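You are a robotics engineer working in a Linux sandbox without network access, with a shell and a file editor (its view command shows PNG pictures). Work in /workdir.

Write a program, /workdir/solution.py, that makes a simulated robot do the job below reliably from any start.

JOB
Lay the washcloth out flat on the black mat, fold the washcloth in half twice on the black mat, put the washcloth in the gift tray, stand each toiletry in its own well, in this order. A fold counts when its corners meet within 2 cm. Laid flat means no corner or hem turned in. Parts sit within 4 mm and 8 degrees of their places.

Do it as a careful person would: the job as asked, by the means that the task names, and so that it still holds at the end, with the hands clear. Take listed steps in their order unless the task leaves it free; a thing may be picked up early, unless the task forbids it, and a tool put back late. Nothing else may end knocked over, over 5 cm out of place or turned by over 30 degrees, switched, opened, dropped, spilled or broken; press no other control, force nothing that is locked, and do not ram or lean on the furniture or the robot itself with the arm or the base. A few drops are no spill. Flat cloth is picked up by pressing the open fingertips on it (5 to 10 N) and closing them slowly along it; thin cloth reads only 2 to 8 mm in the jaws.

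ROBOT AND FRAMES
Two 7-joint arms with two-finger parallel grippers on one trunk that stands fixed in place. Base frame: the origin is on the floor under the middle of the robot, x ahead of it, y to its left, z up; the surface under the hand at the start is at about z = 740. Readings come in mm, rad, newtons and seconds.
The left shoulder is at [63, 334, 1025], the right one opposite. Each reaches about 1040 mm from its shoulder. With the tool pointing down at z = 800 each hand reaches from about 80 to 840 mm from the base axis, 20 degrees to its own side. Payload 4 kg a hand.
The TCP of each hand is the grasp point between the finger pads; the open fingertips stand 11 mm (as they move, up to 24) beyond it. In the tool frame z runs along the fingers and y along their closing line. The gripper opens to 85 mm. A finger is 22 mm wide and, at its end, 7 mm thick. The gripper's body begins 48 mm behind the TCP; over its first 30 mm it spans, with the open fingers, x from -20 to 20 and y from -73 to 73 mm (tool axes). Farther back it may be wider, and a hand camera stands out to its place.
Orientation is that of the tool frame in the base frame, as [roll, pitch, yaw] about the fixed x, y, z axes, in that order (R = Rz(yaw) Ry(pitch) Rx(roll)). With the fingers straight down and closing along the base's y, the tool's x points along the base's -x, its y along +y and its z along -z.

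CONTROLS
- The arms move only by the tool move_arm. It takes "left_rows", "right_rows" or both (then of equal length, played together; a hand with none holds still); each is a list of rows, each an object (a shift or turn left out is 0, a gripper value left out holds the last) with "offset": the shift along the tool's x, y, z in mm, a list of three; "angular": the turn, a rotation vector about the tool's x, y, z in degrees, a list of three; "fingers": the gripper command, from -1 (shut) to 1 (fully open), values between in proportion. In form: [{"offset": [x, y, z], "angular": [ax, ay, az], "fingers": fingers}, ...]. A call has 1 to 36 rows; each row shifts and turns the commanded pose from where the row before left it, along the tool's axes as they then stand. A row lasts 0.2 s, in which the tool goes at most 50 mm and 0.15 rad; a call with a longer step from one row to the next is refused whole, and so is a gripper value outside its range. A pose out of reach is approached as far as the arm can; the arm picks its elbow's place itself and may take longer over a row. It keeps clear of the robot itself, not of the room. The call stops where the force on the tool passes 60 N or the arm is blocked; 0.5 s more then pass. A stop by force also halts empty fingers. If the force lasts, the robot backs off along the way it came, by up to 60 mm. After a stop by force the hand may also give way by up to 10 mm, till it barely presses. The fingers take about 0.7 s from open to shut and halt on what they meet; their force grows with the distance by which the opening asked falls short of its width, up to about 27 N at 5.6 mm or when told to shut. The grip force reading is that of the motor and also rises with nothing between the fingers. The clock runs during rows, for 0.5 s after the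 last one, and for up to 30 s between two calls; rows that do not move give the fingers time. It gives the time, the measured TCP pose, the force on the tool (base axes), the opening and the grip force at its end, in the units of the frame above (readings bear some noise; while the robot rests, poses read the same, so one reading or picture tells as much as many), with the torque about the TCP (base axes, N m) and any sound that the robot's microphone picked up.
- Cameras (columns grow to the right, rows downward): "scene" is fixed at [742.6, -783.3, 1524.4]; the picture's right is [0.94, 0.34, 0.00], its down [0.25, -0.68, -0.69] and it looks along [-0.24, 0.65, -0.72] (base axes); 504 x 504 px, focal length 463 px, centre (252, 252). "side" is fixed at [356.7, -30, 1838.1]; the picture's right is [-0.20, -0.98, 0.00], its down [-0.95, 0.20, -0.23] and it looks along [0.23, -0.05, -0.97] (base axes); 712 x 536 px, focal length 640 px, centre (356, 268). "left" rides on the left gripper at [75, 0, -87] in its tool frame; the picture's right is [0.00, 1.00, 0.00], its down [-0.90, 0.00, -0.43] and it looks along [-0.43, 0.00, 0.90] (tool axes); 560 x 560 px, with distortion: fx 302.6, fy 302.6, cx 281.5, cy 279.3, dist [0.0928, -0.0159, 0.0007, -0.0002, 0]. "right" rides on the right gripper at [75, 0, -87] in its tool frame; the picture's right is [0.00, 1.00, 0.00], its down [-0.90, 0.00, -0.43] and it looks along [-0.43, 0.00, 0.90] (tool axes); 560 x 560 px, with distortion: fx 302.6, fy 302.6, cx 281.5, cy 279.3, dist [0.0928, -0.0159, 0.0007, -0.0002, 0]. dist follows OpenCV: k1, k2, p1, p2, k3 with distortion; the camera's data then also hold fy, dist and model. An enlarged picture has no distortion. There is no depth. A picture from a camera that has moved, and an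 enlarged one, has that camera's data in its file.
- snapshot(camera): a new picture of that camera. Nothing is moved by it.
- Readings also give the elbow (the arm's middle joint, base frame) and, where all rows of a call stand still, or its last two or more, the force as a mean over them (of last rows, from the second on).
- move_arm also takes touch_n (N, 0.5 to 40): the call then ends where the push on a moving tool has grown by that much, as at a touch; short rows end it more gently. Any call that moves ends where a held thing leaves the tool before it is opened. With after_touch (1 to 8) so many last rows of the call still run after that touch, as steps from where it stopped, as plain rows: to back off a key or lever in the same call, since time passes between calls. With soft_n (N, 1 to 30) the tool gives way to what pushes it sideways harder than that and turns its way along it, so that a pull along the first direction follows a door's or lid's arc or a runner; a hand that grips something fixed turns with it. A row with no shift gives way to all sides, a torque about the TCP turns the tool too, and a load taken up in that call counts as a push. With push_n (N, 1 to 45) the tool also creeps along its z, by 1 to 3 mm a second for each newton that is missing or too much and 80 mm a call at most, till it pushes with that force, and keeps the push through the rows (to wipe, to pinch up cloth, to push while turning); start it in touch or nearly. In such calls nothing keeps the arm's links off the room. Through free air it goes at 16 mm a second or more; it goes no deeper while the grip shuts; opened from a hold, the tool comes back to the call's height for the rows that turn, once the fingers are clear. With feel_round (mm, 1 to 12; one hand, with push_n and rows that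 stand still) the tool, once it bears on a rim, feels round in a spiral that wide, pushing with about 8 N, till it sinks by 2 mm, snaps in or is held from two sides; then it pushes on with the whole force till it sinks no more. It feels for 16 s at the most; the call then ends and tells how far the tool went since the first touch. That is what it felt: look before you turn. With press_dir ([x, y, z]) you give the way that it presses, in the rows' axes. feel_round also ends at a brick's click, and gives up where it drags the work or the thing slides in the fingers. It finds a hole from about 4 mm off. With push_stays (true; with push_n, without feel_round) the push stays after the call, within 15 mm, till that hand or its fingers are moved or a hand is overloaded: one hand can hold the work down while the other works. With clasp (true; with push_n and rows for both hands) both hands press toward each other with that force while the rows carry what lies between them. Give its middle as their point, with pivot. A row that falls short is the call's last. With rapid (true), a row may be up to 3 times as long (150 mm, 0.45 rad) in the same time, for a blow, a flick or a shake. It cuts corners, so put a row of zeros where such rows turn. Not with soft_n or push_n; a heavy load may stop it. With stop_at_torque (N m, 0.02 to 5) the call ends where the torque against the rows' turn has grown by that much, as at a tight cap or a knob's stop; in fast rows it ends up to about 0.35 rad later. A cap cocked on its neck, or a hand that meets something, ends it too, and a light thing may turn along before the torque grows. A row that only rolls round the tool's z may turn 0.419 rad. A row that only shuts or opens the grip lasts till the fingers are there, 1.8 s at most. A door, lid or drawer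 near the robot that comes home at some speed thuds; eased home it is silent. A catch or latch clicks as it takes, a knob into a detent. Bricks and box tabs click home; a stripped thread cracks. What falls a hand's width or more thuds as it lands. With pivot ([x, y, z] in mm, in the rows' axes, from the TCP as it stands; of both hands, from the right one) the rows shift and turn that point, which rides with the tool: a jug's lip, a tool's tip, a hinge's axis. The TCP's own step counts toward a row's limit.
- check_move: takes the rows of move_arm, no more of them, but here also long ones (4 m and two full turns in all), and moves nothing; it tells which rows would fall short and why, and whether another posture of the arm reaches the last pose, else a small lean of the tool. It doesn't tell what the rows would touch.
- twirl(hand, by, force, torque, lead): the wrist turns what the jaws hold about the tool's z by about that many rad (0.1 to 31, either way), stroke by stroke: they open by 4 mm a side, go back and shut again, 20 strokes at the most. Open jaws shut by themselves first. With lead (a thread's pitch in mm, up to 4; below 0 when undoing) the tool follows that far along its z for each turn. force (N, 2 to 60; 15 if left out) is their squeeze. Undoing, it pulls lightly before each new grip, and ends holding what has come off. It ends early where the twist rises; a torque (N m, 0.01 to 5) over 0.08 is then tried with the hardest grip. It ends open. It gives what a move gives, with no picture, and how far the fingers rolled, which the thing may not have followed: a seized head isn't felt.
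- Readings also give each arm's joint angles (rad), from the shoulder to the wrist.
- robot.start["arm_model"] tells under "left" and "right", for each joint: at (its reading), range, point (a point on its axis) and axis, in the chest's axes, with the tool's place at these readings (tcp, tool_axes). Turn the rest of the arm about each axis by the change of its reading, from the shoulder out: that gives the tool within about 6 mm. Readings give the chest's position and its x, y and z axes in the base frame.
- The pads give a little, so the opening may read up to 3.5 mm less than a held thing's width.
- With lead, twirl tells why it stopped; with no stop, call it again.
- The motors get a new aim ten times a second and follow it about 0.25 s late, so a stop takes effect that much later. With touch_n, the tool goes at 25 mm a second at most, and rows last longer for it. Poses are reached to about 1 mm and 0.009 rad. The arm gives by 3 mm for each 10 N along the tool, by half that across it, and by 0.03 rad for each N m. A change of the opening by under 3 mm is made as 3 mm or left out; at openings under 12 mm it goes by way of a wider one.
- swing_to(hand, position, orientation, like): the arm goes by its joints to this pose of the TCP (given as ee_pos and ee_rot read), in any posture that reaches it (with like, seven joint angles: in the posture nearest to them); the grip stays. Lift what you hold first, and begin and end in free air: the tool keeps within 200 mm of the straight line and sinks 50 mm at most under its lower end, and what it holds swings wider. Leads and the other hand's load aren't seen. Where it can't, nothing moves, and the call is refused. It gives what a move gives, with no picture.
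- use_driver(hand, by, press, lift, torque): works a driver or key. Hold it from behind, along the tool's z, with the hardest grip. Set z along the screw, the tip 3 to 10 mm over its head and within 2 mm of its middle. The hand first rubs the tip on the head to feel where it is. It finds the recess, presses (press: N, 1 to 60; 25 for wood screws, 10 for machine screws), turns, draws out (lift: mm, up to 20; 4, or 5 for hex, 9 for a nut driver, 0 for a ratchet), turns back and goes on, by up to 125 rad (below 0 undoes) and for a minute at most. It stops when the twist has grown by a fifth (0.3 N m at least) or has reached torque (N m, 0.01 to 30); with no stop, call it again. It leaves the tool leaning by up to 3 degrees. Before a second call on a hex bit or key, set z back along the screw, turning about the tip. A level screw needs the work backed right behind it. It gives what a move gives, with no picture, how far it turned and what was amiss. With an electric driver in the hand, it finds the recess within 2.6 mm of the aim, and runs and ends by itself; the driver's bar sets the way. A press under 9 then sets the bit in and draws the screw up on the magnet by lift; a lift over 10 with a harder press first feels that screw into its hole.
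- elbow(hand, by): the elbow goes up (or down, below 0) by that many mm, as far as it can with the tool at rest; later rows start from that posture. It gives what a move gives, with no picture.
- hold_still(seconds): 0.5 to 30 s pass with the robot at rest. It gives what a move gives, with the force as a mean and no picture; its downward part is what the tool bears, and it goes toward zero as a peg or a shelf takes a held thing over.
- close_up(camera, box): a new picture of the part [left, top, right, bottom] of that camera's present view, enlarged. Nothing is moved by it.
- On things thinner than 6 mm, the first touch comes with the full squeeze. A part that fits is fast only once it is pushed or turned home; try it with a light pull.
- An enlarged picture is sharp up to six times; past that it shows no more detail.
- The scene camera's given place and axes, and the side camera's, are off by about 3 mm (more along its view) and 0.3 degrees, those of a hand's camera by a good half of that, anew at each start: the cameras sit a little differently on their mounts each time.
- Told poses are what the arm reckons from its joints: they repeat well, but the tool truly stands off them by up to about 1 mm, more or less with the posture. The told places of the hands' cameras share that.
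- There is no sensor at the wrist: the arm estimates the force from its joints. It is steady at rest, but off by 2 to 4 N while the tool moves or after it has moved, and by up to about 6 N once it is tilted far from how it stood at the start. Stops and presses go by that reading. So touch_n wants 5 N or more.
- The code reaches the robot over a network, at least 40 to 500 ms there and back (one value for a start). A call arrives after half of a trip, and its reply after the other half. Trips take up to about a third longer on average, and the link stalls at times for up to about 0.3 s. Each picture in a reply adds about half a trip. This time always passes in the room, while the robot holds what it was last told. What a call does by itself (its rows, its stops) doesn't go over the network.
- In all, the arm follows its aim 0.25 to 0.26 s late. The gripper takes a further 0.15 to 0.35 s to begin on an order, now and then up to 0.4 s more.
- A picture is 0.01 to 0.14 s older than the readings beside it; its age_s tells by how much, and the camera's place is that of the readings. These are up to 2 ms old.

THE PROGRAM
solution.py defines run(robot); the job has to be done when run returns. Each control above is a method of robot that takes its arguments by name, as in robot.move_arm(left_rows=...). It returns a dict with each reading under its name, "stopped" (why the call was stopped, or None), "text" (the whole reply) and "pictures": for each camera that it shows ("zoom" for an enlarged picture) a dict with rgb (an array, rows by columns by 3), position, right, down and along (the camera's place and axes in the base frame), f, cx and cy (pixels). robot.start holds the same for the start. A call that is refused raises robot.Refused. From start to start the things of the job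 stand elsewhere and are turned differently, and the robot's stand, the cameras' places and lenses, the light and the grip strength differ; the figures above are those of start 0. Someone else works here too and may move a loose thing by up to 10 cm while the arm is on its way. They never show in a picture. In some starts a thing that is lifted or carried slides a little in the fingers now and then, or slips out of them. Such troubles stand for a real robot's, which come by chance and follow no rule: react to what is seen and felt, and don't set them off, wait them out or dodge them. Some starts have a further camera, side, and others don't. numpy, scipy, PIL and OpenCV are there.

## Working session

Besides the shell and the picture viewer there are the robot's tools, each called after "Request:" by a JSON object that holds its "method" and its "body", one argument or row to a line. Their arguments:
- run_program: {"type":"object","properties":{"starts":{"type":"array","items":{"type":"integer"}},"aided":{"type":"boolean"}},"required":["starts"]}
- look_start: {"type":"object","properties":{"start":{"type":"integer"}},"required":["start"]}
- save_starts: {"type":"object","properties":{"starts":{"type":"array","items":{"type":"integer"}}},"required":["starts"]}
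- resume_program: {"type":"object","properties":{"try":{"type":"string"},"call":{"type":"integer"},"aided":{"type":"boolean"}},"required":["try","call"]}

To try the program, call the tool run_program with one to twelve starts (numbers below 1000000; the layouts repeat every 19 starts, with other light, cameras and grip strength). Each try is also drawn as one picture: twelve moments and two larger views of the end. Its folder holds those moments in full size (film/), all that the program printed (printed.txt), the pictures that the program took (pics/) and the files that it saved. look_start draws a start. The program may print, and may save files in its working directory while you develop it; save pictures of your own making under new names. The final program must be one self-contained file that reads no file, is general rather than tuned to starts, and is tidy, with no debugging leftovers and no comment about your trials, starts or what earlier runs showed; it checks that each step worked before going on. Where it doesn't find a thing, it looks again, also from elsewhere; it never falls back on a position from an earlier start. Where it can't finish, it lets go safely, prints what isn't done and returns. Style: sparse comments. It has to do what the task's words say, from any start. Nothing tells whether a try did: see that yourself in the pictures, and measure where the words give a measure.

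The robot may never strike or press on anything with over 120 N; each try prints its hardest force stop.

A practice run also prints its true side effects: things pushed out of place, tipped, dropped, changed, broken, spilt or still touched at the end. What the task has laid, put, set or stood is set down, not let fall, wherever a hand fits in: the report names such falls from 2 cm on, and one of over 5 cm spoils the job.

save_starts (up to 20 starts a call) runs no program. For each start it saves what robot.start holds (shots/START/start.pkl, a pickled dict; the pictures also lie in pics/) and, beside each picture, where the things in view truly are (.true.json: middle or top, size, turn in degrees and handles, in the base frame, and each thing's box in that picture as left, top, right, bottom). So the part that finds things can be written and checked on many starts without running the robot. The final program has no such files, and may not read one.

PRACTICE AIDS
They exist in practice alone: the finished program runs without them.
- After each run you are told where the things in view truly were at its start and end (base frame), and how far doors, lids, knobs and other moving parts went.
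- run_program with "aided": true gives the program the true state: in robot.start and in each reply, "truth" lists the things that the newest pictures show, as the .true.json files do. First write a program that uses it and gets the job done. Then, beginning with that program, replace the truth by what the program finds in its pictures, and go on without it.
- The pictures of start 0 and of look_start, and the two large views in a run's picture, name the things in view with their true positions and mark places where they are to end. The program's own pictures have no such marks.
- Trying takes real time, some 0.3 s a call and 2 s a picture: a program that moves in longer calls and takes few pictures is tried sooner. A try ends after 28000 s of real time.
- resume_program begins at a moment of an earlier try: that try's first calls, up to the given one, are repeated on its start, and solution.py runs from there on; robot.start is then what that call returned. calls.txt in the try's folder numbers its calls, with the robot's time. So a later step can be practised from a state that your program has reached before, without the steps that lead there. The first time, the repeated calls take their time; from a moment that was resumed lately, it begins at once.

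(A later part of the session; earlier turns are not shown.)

```bash
cd /workdir && wc -l src/*.py dev/*.py && cat src/a_motion.py
```

```text
   396 src/a_motion.py
   258 src/b_clothvis.py
   138 src/c_trayvis.py
   209 src/d_itemvis.py
   475 src/e_cloth.py
   185 src/f_items.py
    13 dev/_e.py
    69 dev/base.py
    13 dev/e1.py
    38 dev/e10.py
    12 dev/e11.py
    17 dev/e12.py
    16 dev/e13.py
    12 dev/e14.py
    12 dev/e15.py
    17 dev/e16.py
    24 dev/e2.py
    25 dev/e3.py
    25 dev/e4.py
    38 dev/e5.py
    15 dev/e6.py
    22 dev/e7.py
    20 dev/e8.py
    34 dev/e9.py
    25 dev/ev.py
    10 dev/inhand.py
    15 dev/k.py
    29 dev/lib.py
     9 dev/mont.py
    12 dev/ov.py
     8 dev/ov2.py
   107 dev/shim.py
    16 dev/t1.py
    31 dev/t_cal.py
    18 dev/t_cloth.py
    12 dev/t_col.py
    23 dev/t_col2.py
    11 dev/t_cov.py
    35 dev/t_item.py
    12 dev/t_lab.py
    15 dev/t_shape.py
    10 dev/t_surv.py
    21 dev/t_surv2.py
    22 dev/t_top.py
    16 dev/t_tray0.py
    11 dev/tile.py
    58 dev/x_common.py
  2609 total
import copy
import functools
import itertools

import cv2
import numpy as np
from scipy import ndimage, optimize
from scipy.spatial.transform import Rotation as Rot

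HANDS = ('left', 'right')
SIDE = {'left': 1.0, 'right': -1.0}
OTHER = {'left': 'right', 'right': 'left'}
UP = np.array([0.0, 0.0, 1.0])
UPPER_ARM, FOREARM, WRIST = 420.8, 314.4, 309.5
OPEN = 85.0
TABLE = 740.0


class Trouble(Exception):
    """A step did not work."""


# ---------------------------------------------------------------- geometry

def vec(*a):
    return np.array(a, float)


def at(p, z):
    return vec(p[0], p[1], z)


def norm(v):
    return float(np.linalg.norm(v))


def unit(v):
    return np.asarray(v, float) / max(norm(v), 1e-9)


def heading(v):
    return float(np.degrees(np.arctan2(v[1], v[0])))


def toward(deg):
    return vec(np.cos(np.radians(deg)), np.sin(np.radians(deg)), 0)


def wrap(deg, period=360):
    return (deg + period / 2) % period - period / 2


def turn(axis, deg):
    return Rot.from_rotvec(unit(axis) * np.radians(deg)).as_matrix()


def down(yaw):
    """Fingers straight down, the camera on the side that `yaw` points to."""
    return turn(UP, yaw) @ np.diag([1.0, -1.0, -1.0])


def lean(R, way, deg):
    """Tips the tool so that the fingers point more along the level direction `way`."""
    return turn(np.cross(way, UP), deg) @ R


def tip_length(opening):
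    """How far the fingertips stand beyond the TCP."""
    return np.sqrt(57.15 ** 2 - (opening / 2 - 6) ** 2) - 32.8


def tcp(tip, R, opening=0.0):
    return tip - tip_length(opening) * R[:, 2]


def square(centre, half, yaw=0.0):
    return np.array([centre + toward(yaw + a) * half * np.sqrt(2) for a in (45, 135, 225, 315)])


def shoulder(hand):
    return vec(60, 332 * SIDE[hand], 1025)


def zyz(M):
    return (np.arctan2(M[1, 2], M[0, 2]), np.arccos(np.clip(M[2, 2], -1, 1)), np.arctan2(M[2, 1], -M[2, 0]))


def posture(hand, p, R):
    """Joint angles with the elbow up for a tool pose, or None if it is too far."""
    span = p - WRIST * R[:, 2] - shoulder(hand)
    d = norm(span)
    if not 250 < d < UPPER_ARM + FOREARM - 3:
        return None
    azimuth = np.arctan2(span[1], span[0])
    bend = np.arccos((d * d - UPPER_ARM ** 2 - FOREARM ** 2) / (2 * UPPER_ARM * FOREARM))
    upper = np.arccos(span[2] / d) - np.arctan2(FOREARM * np.sin(bend), UPPER_ARM + FOREARM * np.cos(bend))
    ca, sa, cf, sf = np.cos(azimuth), np.sin(azimuth), np.cos(upper + bend), np.sin(upper + bend)
    forearm = np.array([[ca * cf, -sa, ca * sf], [sa * cf, ca, sa * sf], [-sf, 0, cf]])
    a, b, c = zyz(forearm.T @ R * vec(-1, -1, 1))
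    s = SIDE[hand]
    return vec(-s * azimuth, upper, 0, bend, s * a, b, s * c)


def ease(hand, p, R, roll=True):
    """Roughly the radians left to the nearest joint limit; below 0 the pose is to be avoided."""
    q = posture(hand, p, R)
    if q is None:
        return -0.5 - abs(norm(p - WRIST * R[:, 2] - shoulder(hand)) - 500) / 500
    return min(q[1] + 0.1, q[3] - 0.3, 2.45 - q[3], 1.98 - q[5], q[5] * np.cos(q[4]) - 0.3, 2.7 - abs(q[6]) * roll)


def within_reach(hand, tip, R):
    """The pose with the shut fingertips at `tip`, leaned away from R no more than the arm needs."""
    outward = at(tip - shoulder(hand), 0)
    leans = {deg: lean(R, outward, deg) for deg in range(-40, 51, 2)}
    best = max(leans, key=lambda deg: min(0.06, ease(hand, tcp(tip, leans[deg]), leans[deg], False)) - abs(deg) / 2000)
    return tcp(tip, leans[best]), leans[best]


def gap(left, right):
    """Roughly the free space between the two arms with the hands at these poses."""
    places = [(0, 0, 0), (0, 35, -60), (0, -35, -60), (70, 0, -100), (0, 0, -130), (0, 0, -200), (0, 0, -WRIST)]
    radii = vec(15, 30, 30, 35, 48, 48, 65, 60, 60, 60)
    balls = []
    for hand, (p, R) in zip(HANDS, (left, right)):
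        points = p + np.array(places) @ R.T
        elbow = (points[-1] + shoulder(hand)) / 2 + UP * 200
        balls.append(np.vstack([points, np.linspace(points[-1], elbow, 4)[1:]]))
    return (np.linalg.norm(balls[0][:, None] - balls[1], axis=2) - radii[:, None] - radii).min()


def clearance(points, pose, opening, camera=True):
    """How far each point is from the hand at this pose."""
    w, tip = opening / 2, tip_length(opening)
    boxes = np.array([[(-11, w, -48), (11, w + 8, tip)], [(-13, w, -48), (13, w + 20, tip - 18)],
                      [(-20, w, -48), (20, w + 33, tip - 36)], [(-20, 0, -78), (20, 73, -48)],
                      [(-45, 0, -300), (45, 50, -78)]] + [[(45, 0, -128), (100, 50, -72)]] * camera)
    local = (points - pose[0]) @ pose[1]
    local[..., 1] = np.abs(local[..., 1])
    local = local[..., None, :]
    return np.linalg.norm(local - np.clip(local, boxes[:, 0], boxes[:, 1]), axis=-1).min(-1)


def between(a, b, step=35.0, spin=0.13, rows=1):
    """Poses (p, R, opening) along the straight way from pose a to pose b."""
    shift = b[0] - a[0]
    rotation = Rot.from_matrix(a[1].T @ b[1]).as_rotvec()
    n = max(rows, int(np.ceil(norm(shift) / step)), int(np.ceil(norm(rotation) / spin)))
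    opening = b[2] if len(b) > 2 else None
    return [(a[0] + shift * k / n, a[1] @ Rot.from_rotvec(rotation * k / n).as_matrix(), opening)
            for k in range(1, n + 1)]


def rows_of(start, poses):
    """The rows for move_arm that lead from a pose through further ones."""
    p, R = start
    rows = []
    for q, Q, opening in poses:
        row = {'offset': (R.T @ (q - p)).tolist(), 'angular': Rot.from_matrix(R.T @ Q).as_rotvec(degrees=True).tolist()}
        if opening is not None:
            row['fingers'] = float(np.clip(2 * opening / OPEN - 1, -1, 1))
        rows.append(row)
        p, R = q, Q
    return rows


# ---------------------------------------------------------------- pictures

class View:
    """A picture with its camera."""

    def __init__(self, picture):
        self.rgb = picture['rgb']
        self.origin = np.array(picture['position'], float)
        self.axes = np.array([unit(picture[k]) for k in ('right', 'down', 'along')])
        self.focal = vec(picture['f'], picture.get('fy', picture['f']))
        self.centre = vec(picture['cx'], picture['cy']) - 0.5
        self.dist = np.array(picture.get('dist', np.zeros(5)), float)
        self.size = vec(self.rgb.shape[1], self.rgb.shape[0])

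    def adjusted(self, error):
        """The same picture with its camera shifted (mm) and turned (degrees) along its own axes."""
        view = copy.copy(self)
        view.origin = self.origin + error[:3] @ self.axes
        view.axes = Rot.from_rotvec(error[3:], degrees=True).as_matrix() @ self.axes
        return view

    def distort(self, xy):
        k1, k2, p1, p2, k3 = self.dist
        x, y = xy[..., 0], xy[..., 1]
        r = np.minimum(x * x + y * y, 2.5)
        gain = 1 + r * (k1 + r * (k2 + r * k3))
        return np.stack([x * gain + 2 * p1 * x * y + p2 * (r + 2 * x * x),
                         y * gain + 2 * p2 * x * y + p1 * (r + 2 * y * y)], -1)

    def project(self, points):
        c = (np.asarray(points, float) - self.origin) @ self.axes.T
        return self.distort(np.clip(c[..., :2] / np.maximum(c[..., 2:], 1e-3), -9, 9)) * self.focal + self.centre

    def rays(self, pixels):
        seen = (np.asarray(pixels, float) - self.centre) / self.focal
        xy = seen.copy()
        for _ in range(10):
            xy += seen - self.distort(xy)
        return np.concatenate([xy, np.ones_like(xy[..., :1])], -1) @ self.axes

    def on_plane(self, pixels, z):
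        d = self.rays(pixels)
        return self.origin + d * ((z - self.origin[2]) / np.minimum(d[..., 2:], -1e-3))

    def inside(self, pixels, margin=0):
        return np.all((pixels >= margin) & (pixels <= self.size - 1 - margin), -1)

    def sample(self, image, points):
        """Values of `image`, laid out like this picture, at a grid of places in the room."""
        uv = self.project(points).astype(np.float32)
        return cv2.remap(image, uv[..., 0], uv[..., 1], cv2.INTER_LINEAR)


# ---------------------------------------------------------------- the robot

class Rig:
    """Moves in base-frame poses and keeps the latest readings."""

    def __init__(self, robot):
        self.robot = robot
        self.state = dict(robot.start)
        pictures = robot.start.get('pictures') or {}
        self.mounts = {hand: (View(pictures[hand]), *self.pose(hand)) for hand in HANDS if hand in pictures}
        self.errors = {hand: (np.zeros(6), np.zeros(3)) for hand in HANDS}

    def call(self, name, **arguments):
        reply = getattr(self.robot, name)(**arguments)
        self.state.update(reply)
        note(self, name, reply)  # DEV
        return reply

    def pose(self, hand):
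        return (np.array(self.state[hand + '_ee_pos'], float),
                Rot.from_euler('xyz', self.state[hand + '_ee_rot']).as_matrix())

    def tip(self, hand):
        p, R = self.pose(hand)
        return p + tip_length(0) * R[:, 2]

    def width(self, hand):
        return self.state[hand + '_width']

    def force(self, hand):
        return np.array(self.state[hand + '_force'], float)

    def play(self, paths, **options):
        """Runs each hand's list of poses; False if the move was stopped or fell short."""
        n = max(len(path) for path in paths.values())
        paths = {hand: path + path[-1:] * (n - len(path)) for hand, path in paths.items()}
        for first in range(0, n, 36):
            part = {hand: path[first:first + 36] for hand, path in paths.items()}
            reply = self.call('move_arm', **{h + '_rows': rows_of(self.pose(h), part[h]) for h in part}, **options)
            log_miss(self, part)  # DEV
            if reply['stopped'] or any(norm(self.pose(h)[0] - part[h][-1][0]) > 12 for h in part):
                return False
        return True

    def move(self, goals, step=35.0, **options):
        """Takes each hand straight through its list of poses, the hands keeping time with each other."""
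        last = {hand: self.pose(hand) for hand in goals}
        paths = {hand: [] for hand in goals}
        for stage in zip(*goals.values()):
            n = max(len(between(last[hand], goal, step)) for hand, goal in zip(goals, stage))
            for hand, goal in zip(goals, stage):
                paths[hand] += between(last[hand], goal, step, rows=n)
                last[hand] = goal
        return self.play(paths, **options)

    def go(self, hand, p, R=None, opening=None, step=35.0, **options):
        return self.move({hand: [(p, self.pose(hand)[1] if R is None else R, opening)]}, step, **options)

    def fingers(self, hands, opening):
        self.call('move_arm', **{hand + '_rows': [{'fingers': 2 * opening / OPEN - 1}] for hand in hands})

    def route(self, hand, p, R, opening):
        """A straight way that turns the wrist the way round that its last joint allows."""
        start, S = self.pose(hand)
        axis = np.cross(S[:, 2], R[:, 2])
        tilt = unit(axis) * np.arctan2(norm(axis), S[:, 2] @ R[:, 2])
        rest = (Rot.from_rotvec(tilt).as_matrix() @ S).T @ R
        wanted = self.roll_to(hand, p, R)
        roll = wanted + wrap(np.arctan2(rest[1, 0], rest[0, 0]) - wanted, 2 * np.pi)
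        n = max(1, int(np.ceil(norm(p - start) / 45)), int(np.ceil(np.hypot(roll, norm(tilt)) / 0.145)))
        return [(start + (p - start) * s,
                 Rot.from_rotvec(tilt * s).as_matrix() @ S @ Rot.from_rotvec(UP * roll * s).as_matrix(), opening)
                for s in np.arange(1, n + 1) / n]

    def roll_to(self, hand, p, R):
        q = posture(hand, p, R)
        return 0.0 if q is None else SIDE[hand] * (q[6] - self.state[hand + '_joint angles'][6])

    def swing(self, hand, p, R):
        """Goes by the joints, which also brings a cramped arm back to its usual posture."""
        like = posture(hand, p, R)
        try:
            return like is not None and not self.call(
                'swing_to', hand=hand, position=p.tolist(), like=like.tolist(),
                orientation=Rot.from_matrix(R).as_euler('xyz').tolist())['stopped']
        except self.robot.Refused:
            log('swing refused')  # DEV
            return False

    def travel(self, goals, opening=None):
        """Takes hands through free air to their poses."""
        for _ in range(2):
            if self.play({hand: self.route(hand, *goal, opening) for hand, goal in goals.items()}):
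                break
            if self.state['stopped']:
                return False
        for hand, (p, R) in goals.items():
            q = self.state[hand + '_joint angles']
            cramped = q[5] < 0 or max(abs(q[0]), abs(q[2])) > 2.2 or norm(self.pose(hand)[0] - p) > 12
            if cramped and opening and min(p[2], self.pose(hand)[0][2]) > TABLE + 160:
                self.swing(hand, p, R)
        return all(norm(self.pose(hand)[0] - p) < 12 for hand, (p, R) in goals.items())

    def rise(self, hands, z):
        low = {hand: self.pose(hand) for hand in hands if self.pose(hand)[0][2] < z - 5}
        if low:
            self.move({hand: [(at(p, z), R)] for hand, (p, R) in low.items()})

    def corrected(self, hand, picture):
        on_mount, in_room = self.errors[hand]
        view = View(picture).adjusted(on_mount)
        view.origin -= in_room
        keep(self, hand, view)  # DEV
        return view

    def snap(self, hand):
        return self.corrected(hand, self.call('snapshot', camera=hand)['pictures'][hand])

    def camera(self, hand, p, R):
        """The hand's camera as it stands at this pose of the tool."""
        if hand not in self.mounts:
            self.mounts[hand] = (self.snap(hand), *self.pose(hand))
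        known, q, Q = self.mounts[hand]
        view = copy.copy(known)
        view.origin = p + R @ Q.T @ (known.origin - q)
        view.axes = known.axes @ Q @ R.T
        return view

    def zoom(self, hand, points):
        """An enlarged picture, by the hand's camera, of these points."""
        view = self.camera(hand, *self.pose(hand))
        uv = view.project(points)
        half = int(np.clip((uv.max(0) - uv.min(0)).max() / 2, 40, view.size.min() / 2))
        centre = np.clip((uv.max(0) + uv.min(0)) / 2, half, view.size - half).astype(int)
        box = [int(v) for v in (*(centre - half), *(centre + half))]
        return self.corrected(hand, self.call('close_up', camera=hand, box=box)['pictures']['zoom'])

    def unhidden(self, hand, view, points):
        """Which of the points the hand's own fingers leave in sight."""
        rays = points - view.origin
        rays /= np.linalg.norm(rays, axis=1, keepdims=True)
        steps = view.origin + rays[:, None] * np.arange(45, 165, 3)[:, None]
        return clearance(steps, self.pose(hand), self.width(hand), False).min(1) > 3

    def calibrate(self, hand, poses, sight):
        """Learns the camera's errors; `sight` gives the site in a view and which of its edge points show."""
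        sightings, reached = [], []
        for pose in poses:
            self.travel({hand: pose}, OPEN)
            view = self.snap(hand)
            site, shown = sight(view)
            if site is None:
                return False
            sightings.append((view, site, shown))
            reached.append(self.pose(hand))
        on_mount = mount_error(sightings)
        if on_mount is None:
            return False
        offsets = np.concatenate([view.origin - p for (view, _, _), (p, _) in zip(sightings, reached)])
        in_room = np.linalg.lstsq(np.vstack([np.c_[R, np.eye(3, 2)] for _, R in reached]), offsets, rcond=None)[0][3:]
        log('INROOM', in_room)  # DEV
        self.errors[hand] = on_mount, at(in_room, 0)
        return True

    def vantage(self, hand, target, eye, yaws=(0, 90, -90, 180)):
        """A pose from which the camera, at or near `eye`, sees the target clear of the fingers."""
        mount = self.camera(hand, np.zeros(3), np.eye(3)).origin
        home = unit(at(shoulder(hand) - eye, 0))
        choices = []
        for yaw, pull in itertools.product(yaws, (0, 40, -40, 80, -80, 120, 170, 230, 300)):
            place = eye + home * pull
            ray, wanted = down(yaw) @ unit(vec(-0.14, 0, 1)), unit(target - place)
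            axis = np.cross(ray, wanted)
            R = turn(axis, np.degrees(np.arcsin(norm(axis)))) @ down(yaw)
            p = place - R @ mount
            choices.append((5 * min(0.12, ease(hand, p, R)) - abs(pull) / 800 - abs(self.roll_to(hand, p, R)) / 15, p, R))
        return max(choices, key=lambda choice: choice[0])[1:]
```

```bash
cd /workdir && cat src/b_clothvis.py
```

```text
# ---------------------------------------------------------------- seeing the cloth

MAT = vec(360, 380)
MAT_TOP = TABLE + 2
CLOTH = 280.0
CLOTH_TOP = MAT_TOP + 3.5


def chroma(rgb):
    """Log ratios of red and of blue to green."""
    c = np.log(rgb.astype(np.float32) + 4)
    return c[..., 0] - c[..., 1], c[..., 2] - c[..., 1]


def largest(mask):
    labels, n = ndimage.label(mask)
    return labels == 1 + np.argmax(np.bincount(labels.ravel())[1:]) if n else mask


def border(mask):
    found = cv2.findContours(mask.astype(np.uint8), cv2.RETR_EXTERNAL, cv2.CHAIN_APPROX_NONE)[0]
    return max(found, key=cv2.contourArea)[:, 0].astype(float)


def area(outline):
    return cv2.contourArea(outline[:, :2].astype(np.float32), oriented=True)


def balanced(view, blur=0.8):
    """The picture, smoothed, with the colour cast of its grey parts taken out."""
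    rgb = cv2.GaussianBlur(view.rgb.astype(np.float32), (0, 0), blur)
    red, blue = chroma(rgb)
    grey = (np.abs(red) < 0.14) & (np.abs(blue) < 0.18) & (rgb.max(2) < 240) & (rgb[..., 1] > 30)
    if grey.sum() > 500:
        rgb *= np.exp(-vec(np.median(red[grey]), 0, np.median(blue[grey]))).astype(np.float32)
    return rgb


def pink_mask(view):
    rgb = balanced(view)
    red, blue = chroma(rgb)
    excess = rgb[..., 0] - rgb[..., 1]
    core = largest(ndimage.binary_opening((red > 0.18) & (blue > -0.03) & (blue < 0.75 * red) & (excess > 20)))
    if core.sum() < 150:
        return None
    pale = (rgb[..., 0] > 190) & (excess > 16) & (blue > 0.015)
    mask = (excess > 0.42 * np.median(excess[core])) & (red > 0.12) & (blue > -0.14) | pale
    return ndimage.binary_fill_holes(ndimage.binary_propagation(core & mask, mask=mask))


def cloth_outline(view, z):
    """The cloth's outline on the plane at height z: anticlockwise, a point for each millimetre."""
    mask = pink_mask(view)
    if mask is None:
        return None
    line = view.on_plane(ndimage.gaussian_filter1d(border(mask), 1.0, axis=0, mode='wrap'), z)
    line = line if area(line) > 0 else line[::-1]
    line = np.vstack([line, line[:1]])
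    run = np.r_[0, np.cumsum(np.linalg.norm(np.diff(line, axis=0), axis=1))]
    if not 200 < run[-1] < 4000:
        return None
    return np.column_stack([np.interp(np.arange(int(run[-1])), run, line[:, k]) for k in range(3)])


def middle(outline):
    m = cv2.moments(outline[:, :2].astype(np.float32))
    return vec(m['m10'] / m['m00'], m['m01'] / m['m00'], outline[0, 2])


class Corner:
    """A sharp, roughly square tip of an outline."""

    def __init__(self, outline, index):
        self.score = 0.0
        sides, anchors, self.lengths = [], [], []
        for way in (1, -1):
            run = outline[(index + way * np.arange(260)) % len(outline)]
            anchor = run[4:17].mean(0)
            side = unit(run[11:17].mean(0) - run[4:10].mean(0))
            chords = run[8:] - run[:-8]
            bent = chords[4:] @ side < 0.8 * np.linalg.norm(chords[4:], axis=1)
            self.lengths.append(8 + (np.argmax(bent) if bent.any() else len(bent)))
            sides.append(side)
            anchors.append(anchor)
        self.sides = sides
        self.angle = np.degrees(np.arccos(np.clip(sides[0] @ sides[1], -1, 1)))
        self.inward = unit(sides[0] + sides[1])
        along = np.linalg.lstsq(np.column_stack([sides[0], -sides[1]]), anchors[1] - anchors[0], rcond=None)[0]
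        self.point = anchors[0] + along[0] * sides[0]
        half = np.radians(self.angle / 2)
        self.radius = norm(self.point - outline[index]) * np.sin(half) / max(1 - np.sin(half), 0.05)


def bends(outline, span, least):
    ahead, behind = np.roll(outline, -span, 0) - outline, outline - np.roll(outline, span, 0)
    bend = np.degrees(np.arctan2(np.cross(behind, ahead)[:, 2], (ahead * behind).sum(1)))
    return np.flatnonzero((bend > least) & (bend == ndimage.maximum_filter1d(bend, 3 * span, mode='wrap')))


def sharp_corners(outline):
    found = [Corner(outline, i) for i in bends(outline, 7, 45)]
    return [c for c in found if 55 < c.angle < 112 and c.radius < 6.5]


def meet(origins, directions):
    """The point nearest to several rays, and by how much they miss it."""
    across = [np.eye(3) - np.outer(d, d) for d in map(unit, directions)]
    point = np.linalg.solve(sum(across), sum(A @ o for A, o in zip(across, origins)))
    return point, max(norm(A @ (point - o)) for A, o in zip(across, origins))


def lying_corners(views, z):
    """Corners seen from two places, with their true heights, the most open first."""
    outlines = [cloth_outline(view, z) for view in views]
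    if any(outline is None for outline in outlines):
        return []
    first, second = map(sharp_corners, outlines)
    found = []
    for a in first:
        for b in second:
            if norm(a.point - b.point) < 12 and a.inward @ b.inward > 0.9:
                origins = [view.origin for view in views]
                point, miss = meet(origins, [a.point - origins[0], b.point - origins[1]])
                if miss < 2.5:
                    best = max(a, b, key=lambda c: min(c.lengths))
                    best.height = point[2] - z
                    best.point = at(point, z)
                    best.score = (min(70, *best.lengths) + 0.1 * min(100, max(best.lengths))
                                  - 4 * max(0, abs(best.height) - 4) - 1.5 * max(0, abs(a.angle + b.angle - 180) / 2 - 8)
                                  - 6 * max(0, (a.radius + b.radius) / 2 - 3.5))
                    found.append(best)
    return sorted(found, key=lambda c: -c.score)


def box_round(points):
    """The centre, the two sides and the turn (within 45 degrees) of the smallest rectangle round the points."""
    centre, sides, yaw = cv2.minAreaRect(points[:, :2].astype(np.float32))
    if abs(wrap(yaw, 180)) > 45:
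        sides = sides[::-1]
    return vec(*centre, points[0, 2]), vec(*sides), wrap(yaw, 90)


def mat_box(view):
    """The rectangle round the dark patch that the cloth lies on."""
    rgb = balanced(view, 1.2)
    red, blue = chroma(rgb)
    clear = np.broadcast_to(np.arange(len(rgb))[:, None] < view.centre[1] + 0.12 * view.focal[1], red.shape)
    grey = (np.abs(red) < 0.2) & (np.abs(blue) < 0.22) & clear
    level = cv2.threshold(np.uint8(16 * np.sqrt(rgb[..., 1][grey])), 0, 255, cv2.THRESH_OTSU)[0]
    dark = grey & (16 * np.sqrt(rgb[..., 1]) < level)
    cloth = pink_mask(view)
    if cloth is not None:
        dark |= ndimage.binary_dilation(cloth, iterations=3) & clear
    patch = largest(ndimage.binary_opening(ndimage.binary_fill_holes(dark), iterations=4))
    patch &= grey
    if patch.sum() < 2000:
        return None
    return box_round(view.on_plane(cv2.convexHull(np.argwhere(patch)[:, ::-1].astype(np.int32))[:, 0], MAT_TOP))


def flat_corners(outline):
    """The four corners, from the far left one anticlockwise, if the outline is that of the cloth lying flat."""
    centre, sides, yaw = box_round(outline)
    if np.abs(sides - CLOTH).max() > 18:
        return None
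    tips = [int(np.argmax(outline @ toward(yaw + a))) for a in (45, 135, 225, 315)]
    points = outline[tips]
    spans = np.linalg.norm(points - np.roll(points, 1, 0), axis=1)
    diagonals = np.linalg.norm(points[:2] - points[2:], axis=1) / np.sqrt(2)
    log('FLAT', area(outline) / CLOTH ** 2, spans, diagonals)  # DEV
    if area(outline) < 0.92 * CLOTH ** 2 or spans.min() < CLOTH - 32 or diagonals.min() < CLOTH - 19:
        return None
    corners = [Corner(outline, tip) for tip in tips]
    for corner, point in zip(corners, points):
        corner.inward = unit(centre - point)
        corner.point = point
    return corners


def outer_corner(outline, way):
    """The corner, toward `way`, of a square that just takes in the tips of all layers there."""
    axes = np.array([toward(way - 45), toward(way + 45)])
    tip = outline[np.argmax(outline @ toward(way))]
    near = outline[np.linalg.norm(outline - tip, axis=1) < 35]
    return tip + ((near - tip) @ axes.T).max(0) @ axes


def top_corner(view, outer, way):
    """The top layer's corner: the innermost place near `outer` from which two edges run off squarely."""
    half = 150
    steps = np.arange(-half, half + 1) / 2
    grid = outer - toward(way) * 40 + steps[:, None, None] * toward(way - 45) + steps[:, None] * toward(way + 45)
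    light = np.log(view.sample(view.rgb.astype(np.float32).mean(2), grid) + 10)
    light = np.clip(light - np.median(light[half - 40:half, half - 40:half]), -0.4, 0.4)

    def edges(image):
        slope = ndimage.gaussian_filter(image, (1.5, 3), (1, 0)) - ndimage.gaussian_filter(image, (6, 3), (1, 0))
        return slope / (1.5 * np.median(np.abs(slope[half - 70:half, half - 70:half])) + 1e-5)

    def rays(image, slant):
        M = cv2.getRotationMatrix2D((half, half), slant, 1)
        turned = cv2.warpAffine(image, M, image.shape, borderMode=cv2.BORDER_REPLICATE)
        run = ndimage.uniform_filter1d(np.clip(edges(turned), -5, 5), 49, 1, origin=24)
        return cv2.warpAffine(np.abs(run), M, image.shape, flags=cv2.INTER_LINEAR | cv2.WARP_INVERSE_MAP)

    def crest(image, i, j):
        profile = np.abs(edges(image)[i - 1:i + 24, j - 8:j + 1].mean(1))
        peaks = (profile == ndimage.maximum_filter1d(profile, 9)) & (profile > max(3, 0.4 * profile.max()))
        return i - 1 + np.argmax(peaks) if peaks.any() else i + 4

    first, second = (np.max([rays(image, slant) for slant in range(-24, 25, 3)], 0) for image in (light, light.T))
    found = half - 30 + np.argwhere(np.minimum(first, second.T)[half - 30:half + 75, half - 30:half + 75] > P.get('thr', 3.1))
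    if not len(found):
        return None
    i, j = found[np.argmin(found.sum(1))]
    return grid[crest(light, i, j) + 2, crest(light.T, j, i) + 2]


def looks_folded(outline):
    sides = box_round(outline)[1]
    return sides.min() < 0.65 * CLOTH and area(outline) > 0.83 * sides.prod()


def well_inside(outline, way, depth=32):
    """The point that lies farthest toward `way` among those well within the outline."""
    contour = outline[::3, :2].astype(np.float32)
    grid = np.array(list(itertools.product(*(np.arange(low, high, 6.0) for low, high in zip(contour.min(0), contour.max(0))))))
    depths = np.array([cv2.pointPolygonTest(contour, tuple(map(float, point)), True) for point in grid])
    deep = grid[depths >= min(depth, depths.max())]
    return at(deep[np.argmax(deep @ toward(way)[:2])], CLOTH_TOP)


def blunt_corners(outline, known):
    """The outline's other tips: folds, and corners that are crumpled or lie on each other."""
    found = []
    for index in bends(outline, 22, 40):
        tip = Corner(outline, index)
        tip.point = outline[index]
        tip.inward = unit(outline[index - 60] + outline[(index + 60) % len(outline)] - 2 * tip.point)
        if all(norm(tip.point - corner.point) > 25 for corner in known):
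            found.append(tip)
    return found


def side_pairs(outline, corners):
    """Pairs of corners that a straight side joins, with a merit: over 100 where it is a whole edge."""
    place = {c: np.argmin(np.linalg.norm(outline - c.point, axis=1)) for c in corners}
    pairs = []
    for a, b in itertools.permutations(corners, 2):
        run, chord = (place[b] - place[a]) % len(outline), b.point - a.point
        if (CLOTH - 50 < run < CLOTH + 40 and 185 < norm(chord) < CLOTH + 10 and min(a.score, b.score) > 42
                and min(a.sides[0] @ unit(chord), -b.sides[1] @ unit(chord)) > 0.5):
            pairs.append((100 + min(a.score, b.score) + 0.2 * norm(chord) - 0.3 * abs(run - CLOTH), a, b))
        elif 175 < norm(chord) < CLOTH + 30 and run < 1.12 * norm(chord):
            pairs.append((0.5 * (a.score + b.score) - 0.2 * abs(run - CLOTH + 10), a, b))
    return sorted(pairs, key=lambda pair: -pair[0])
```

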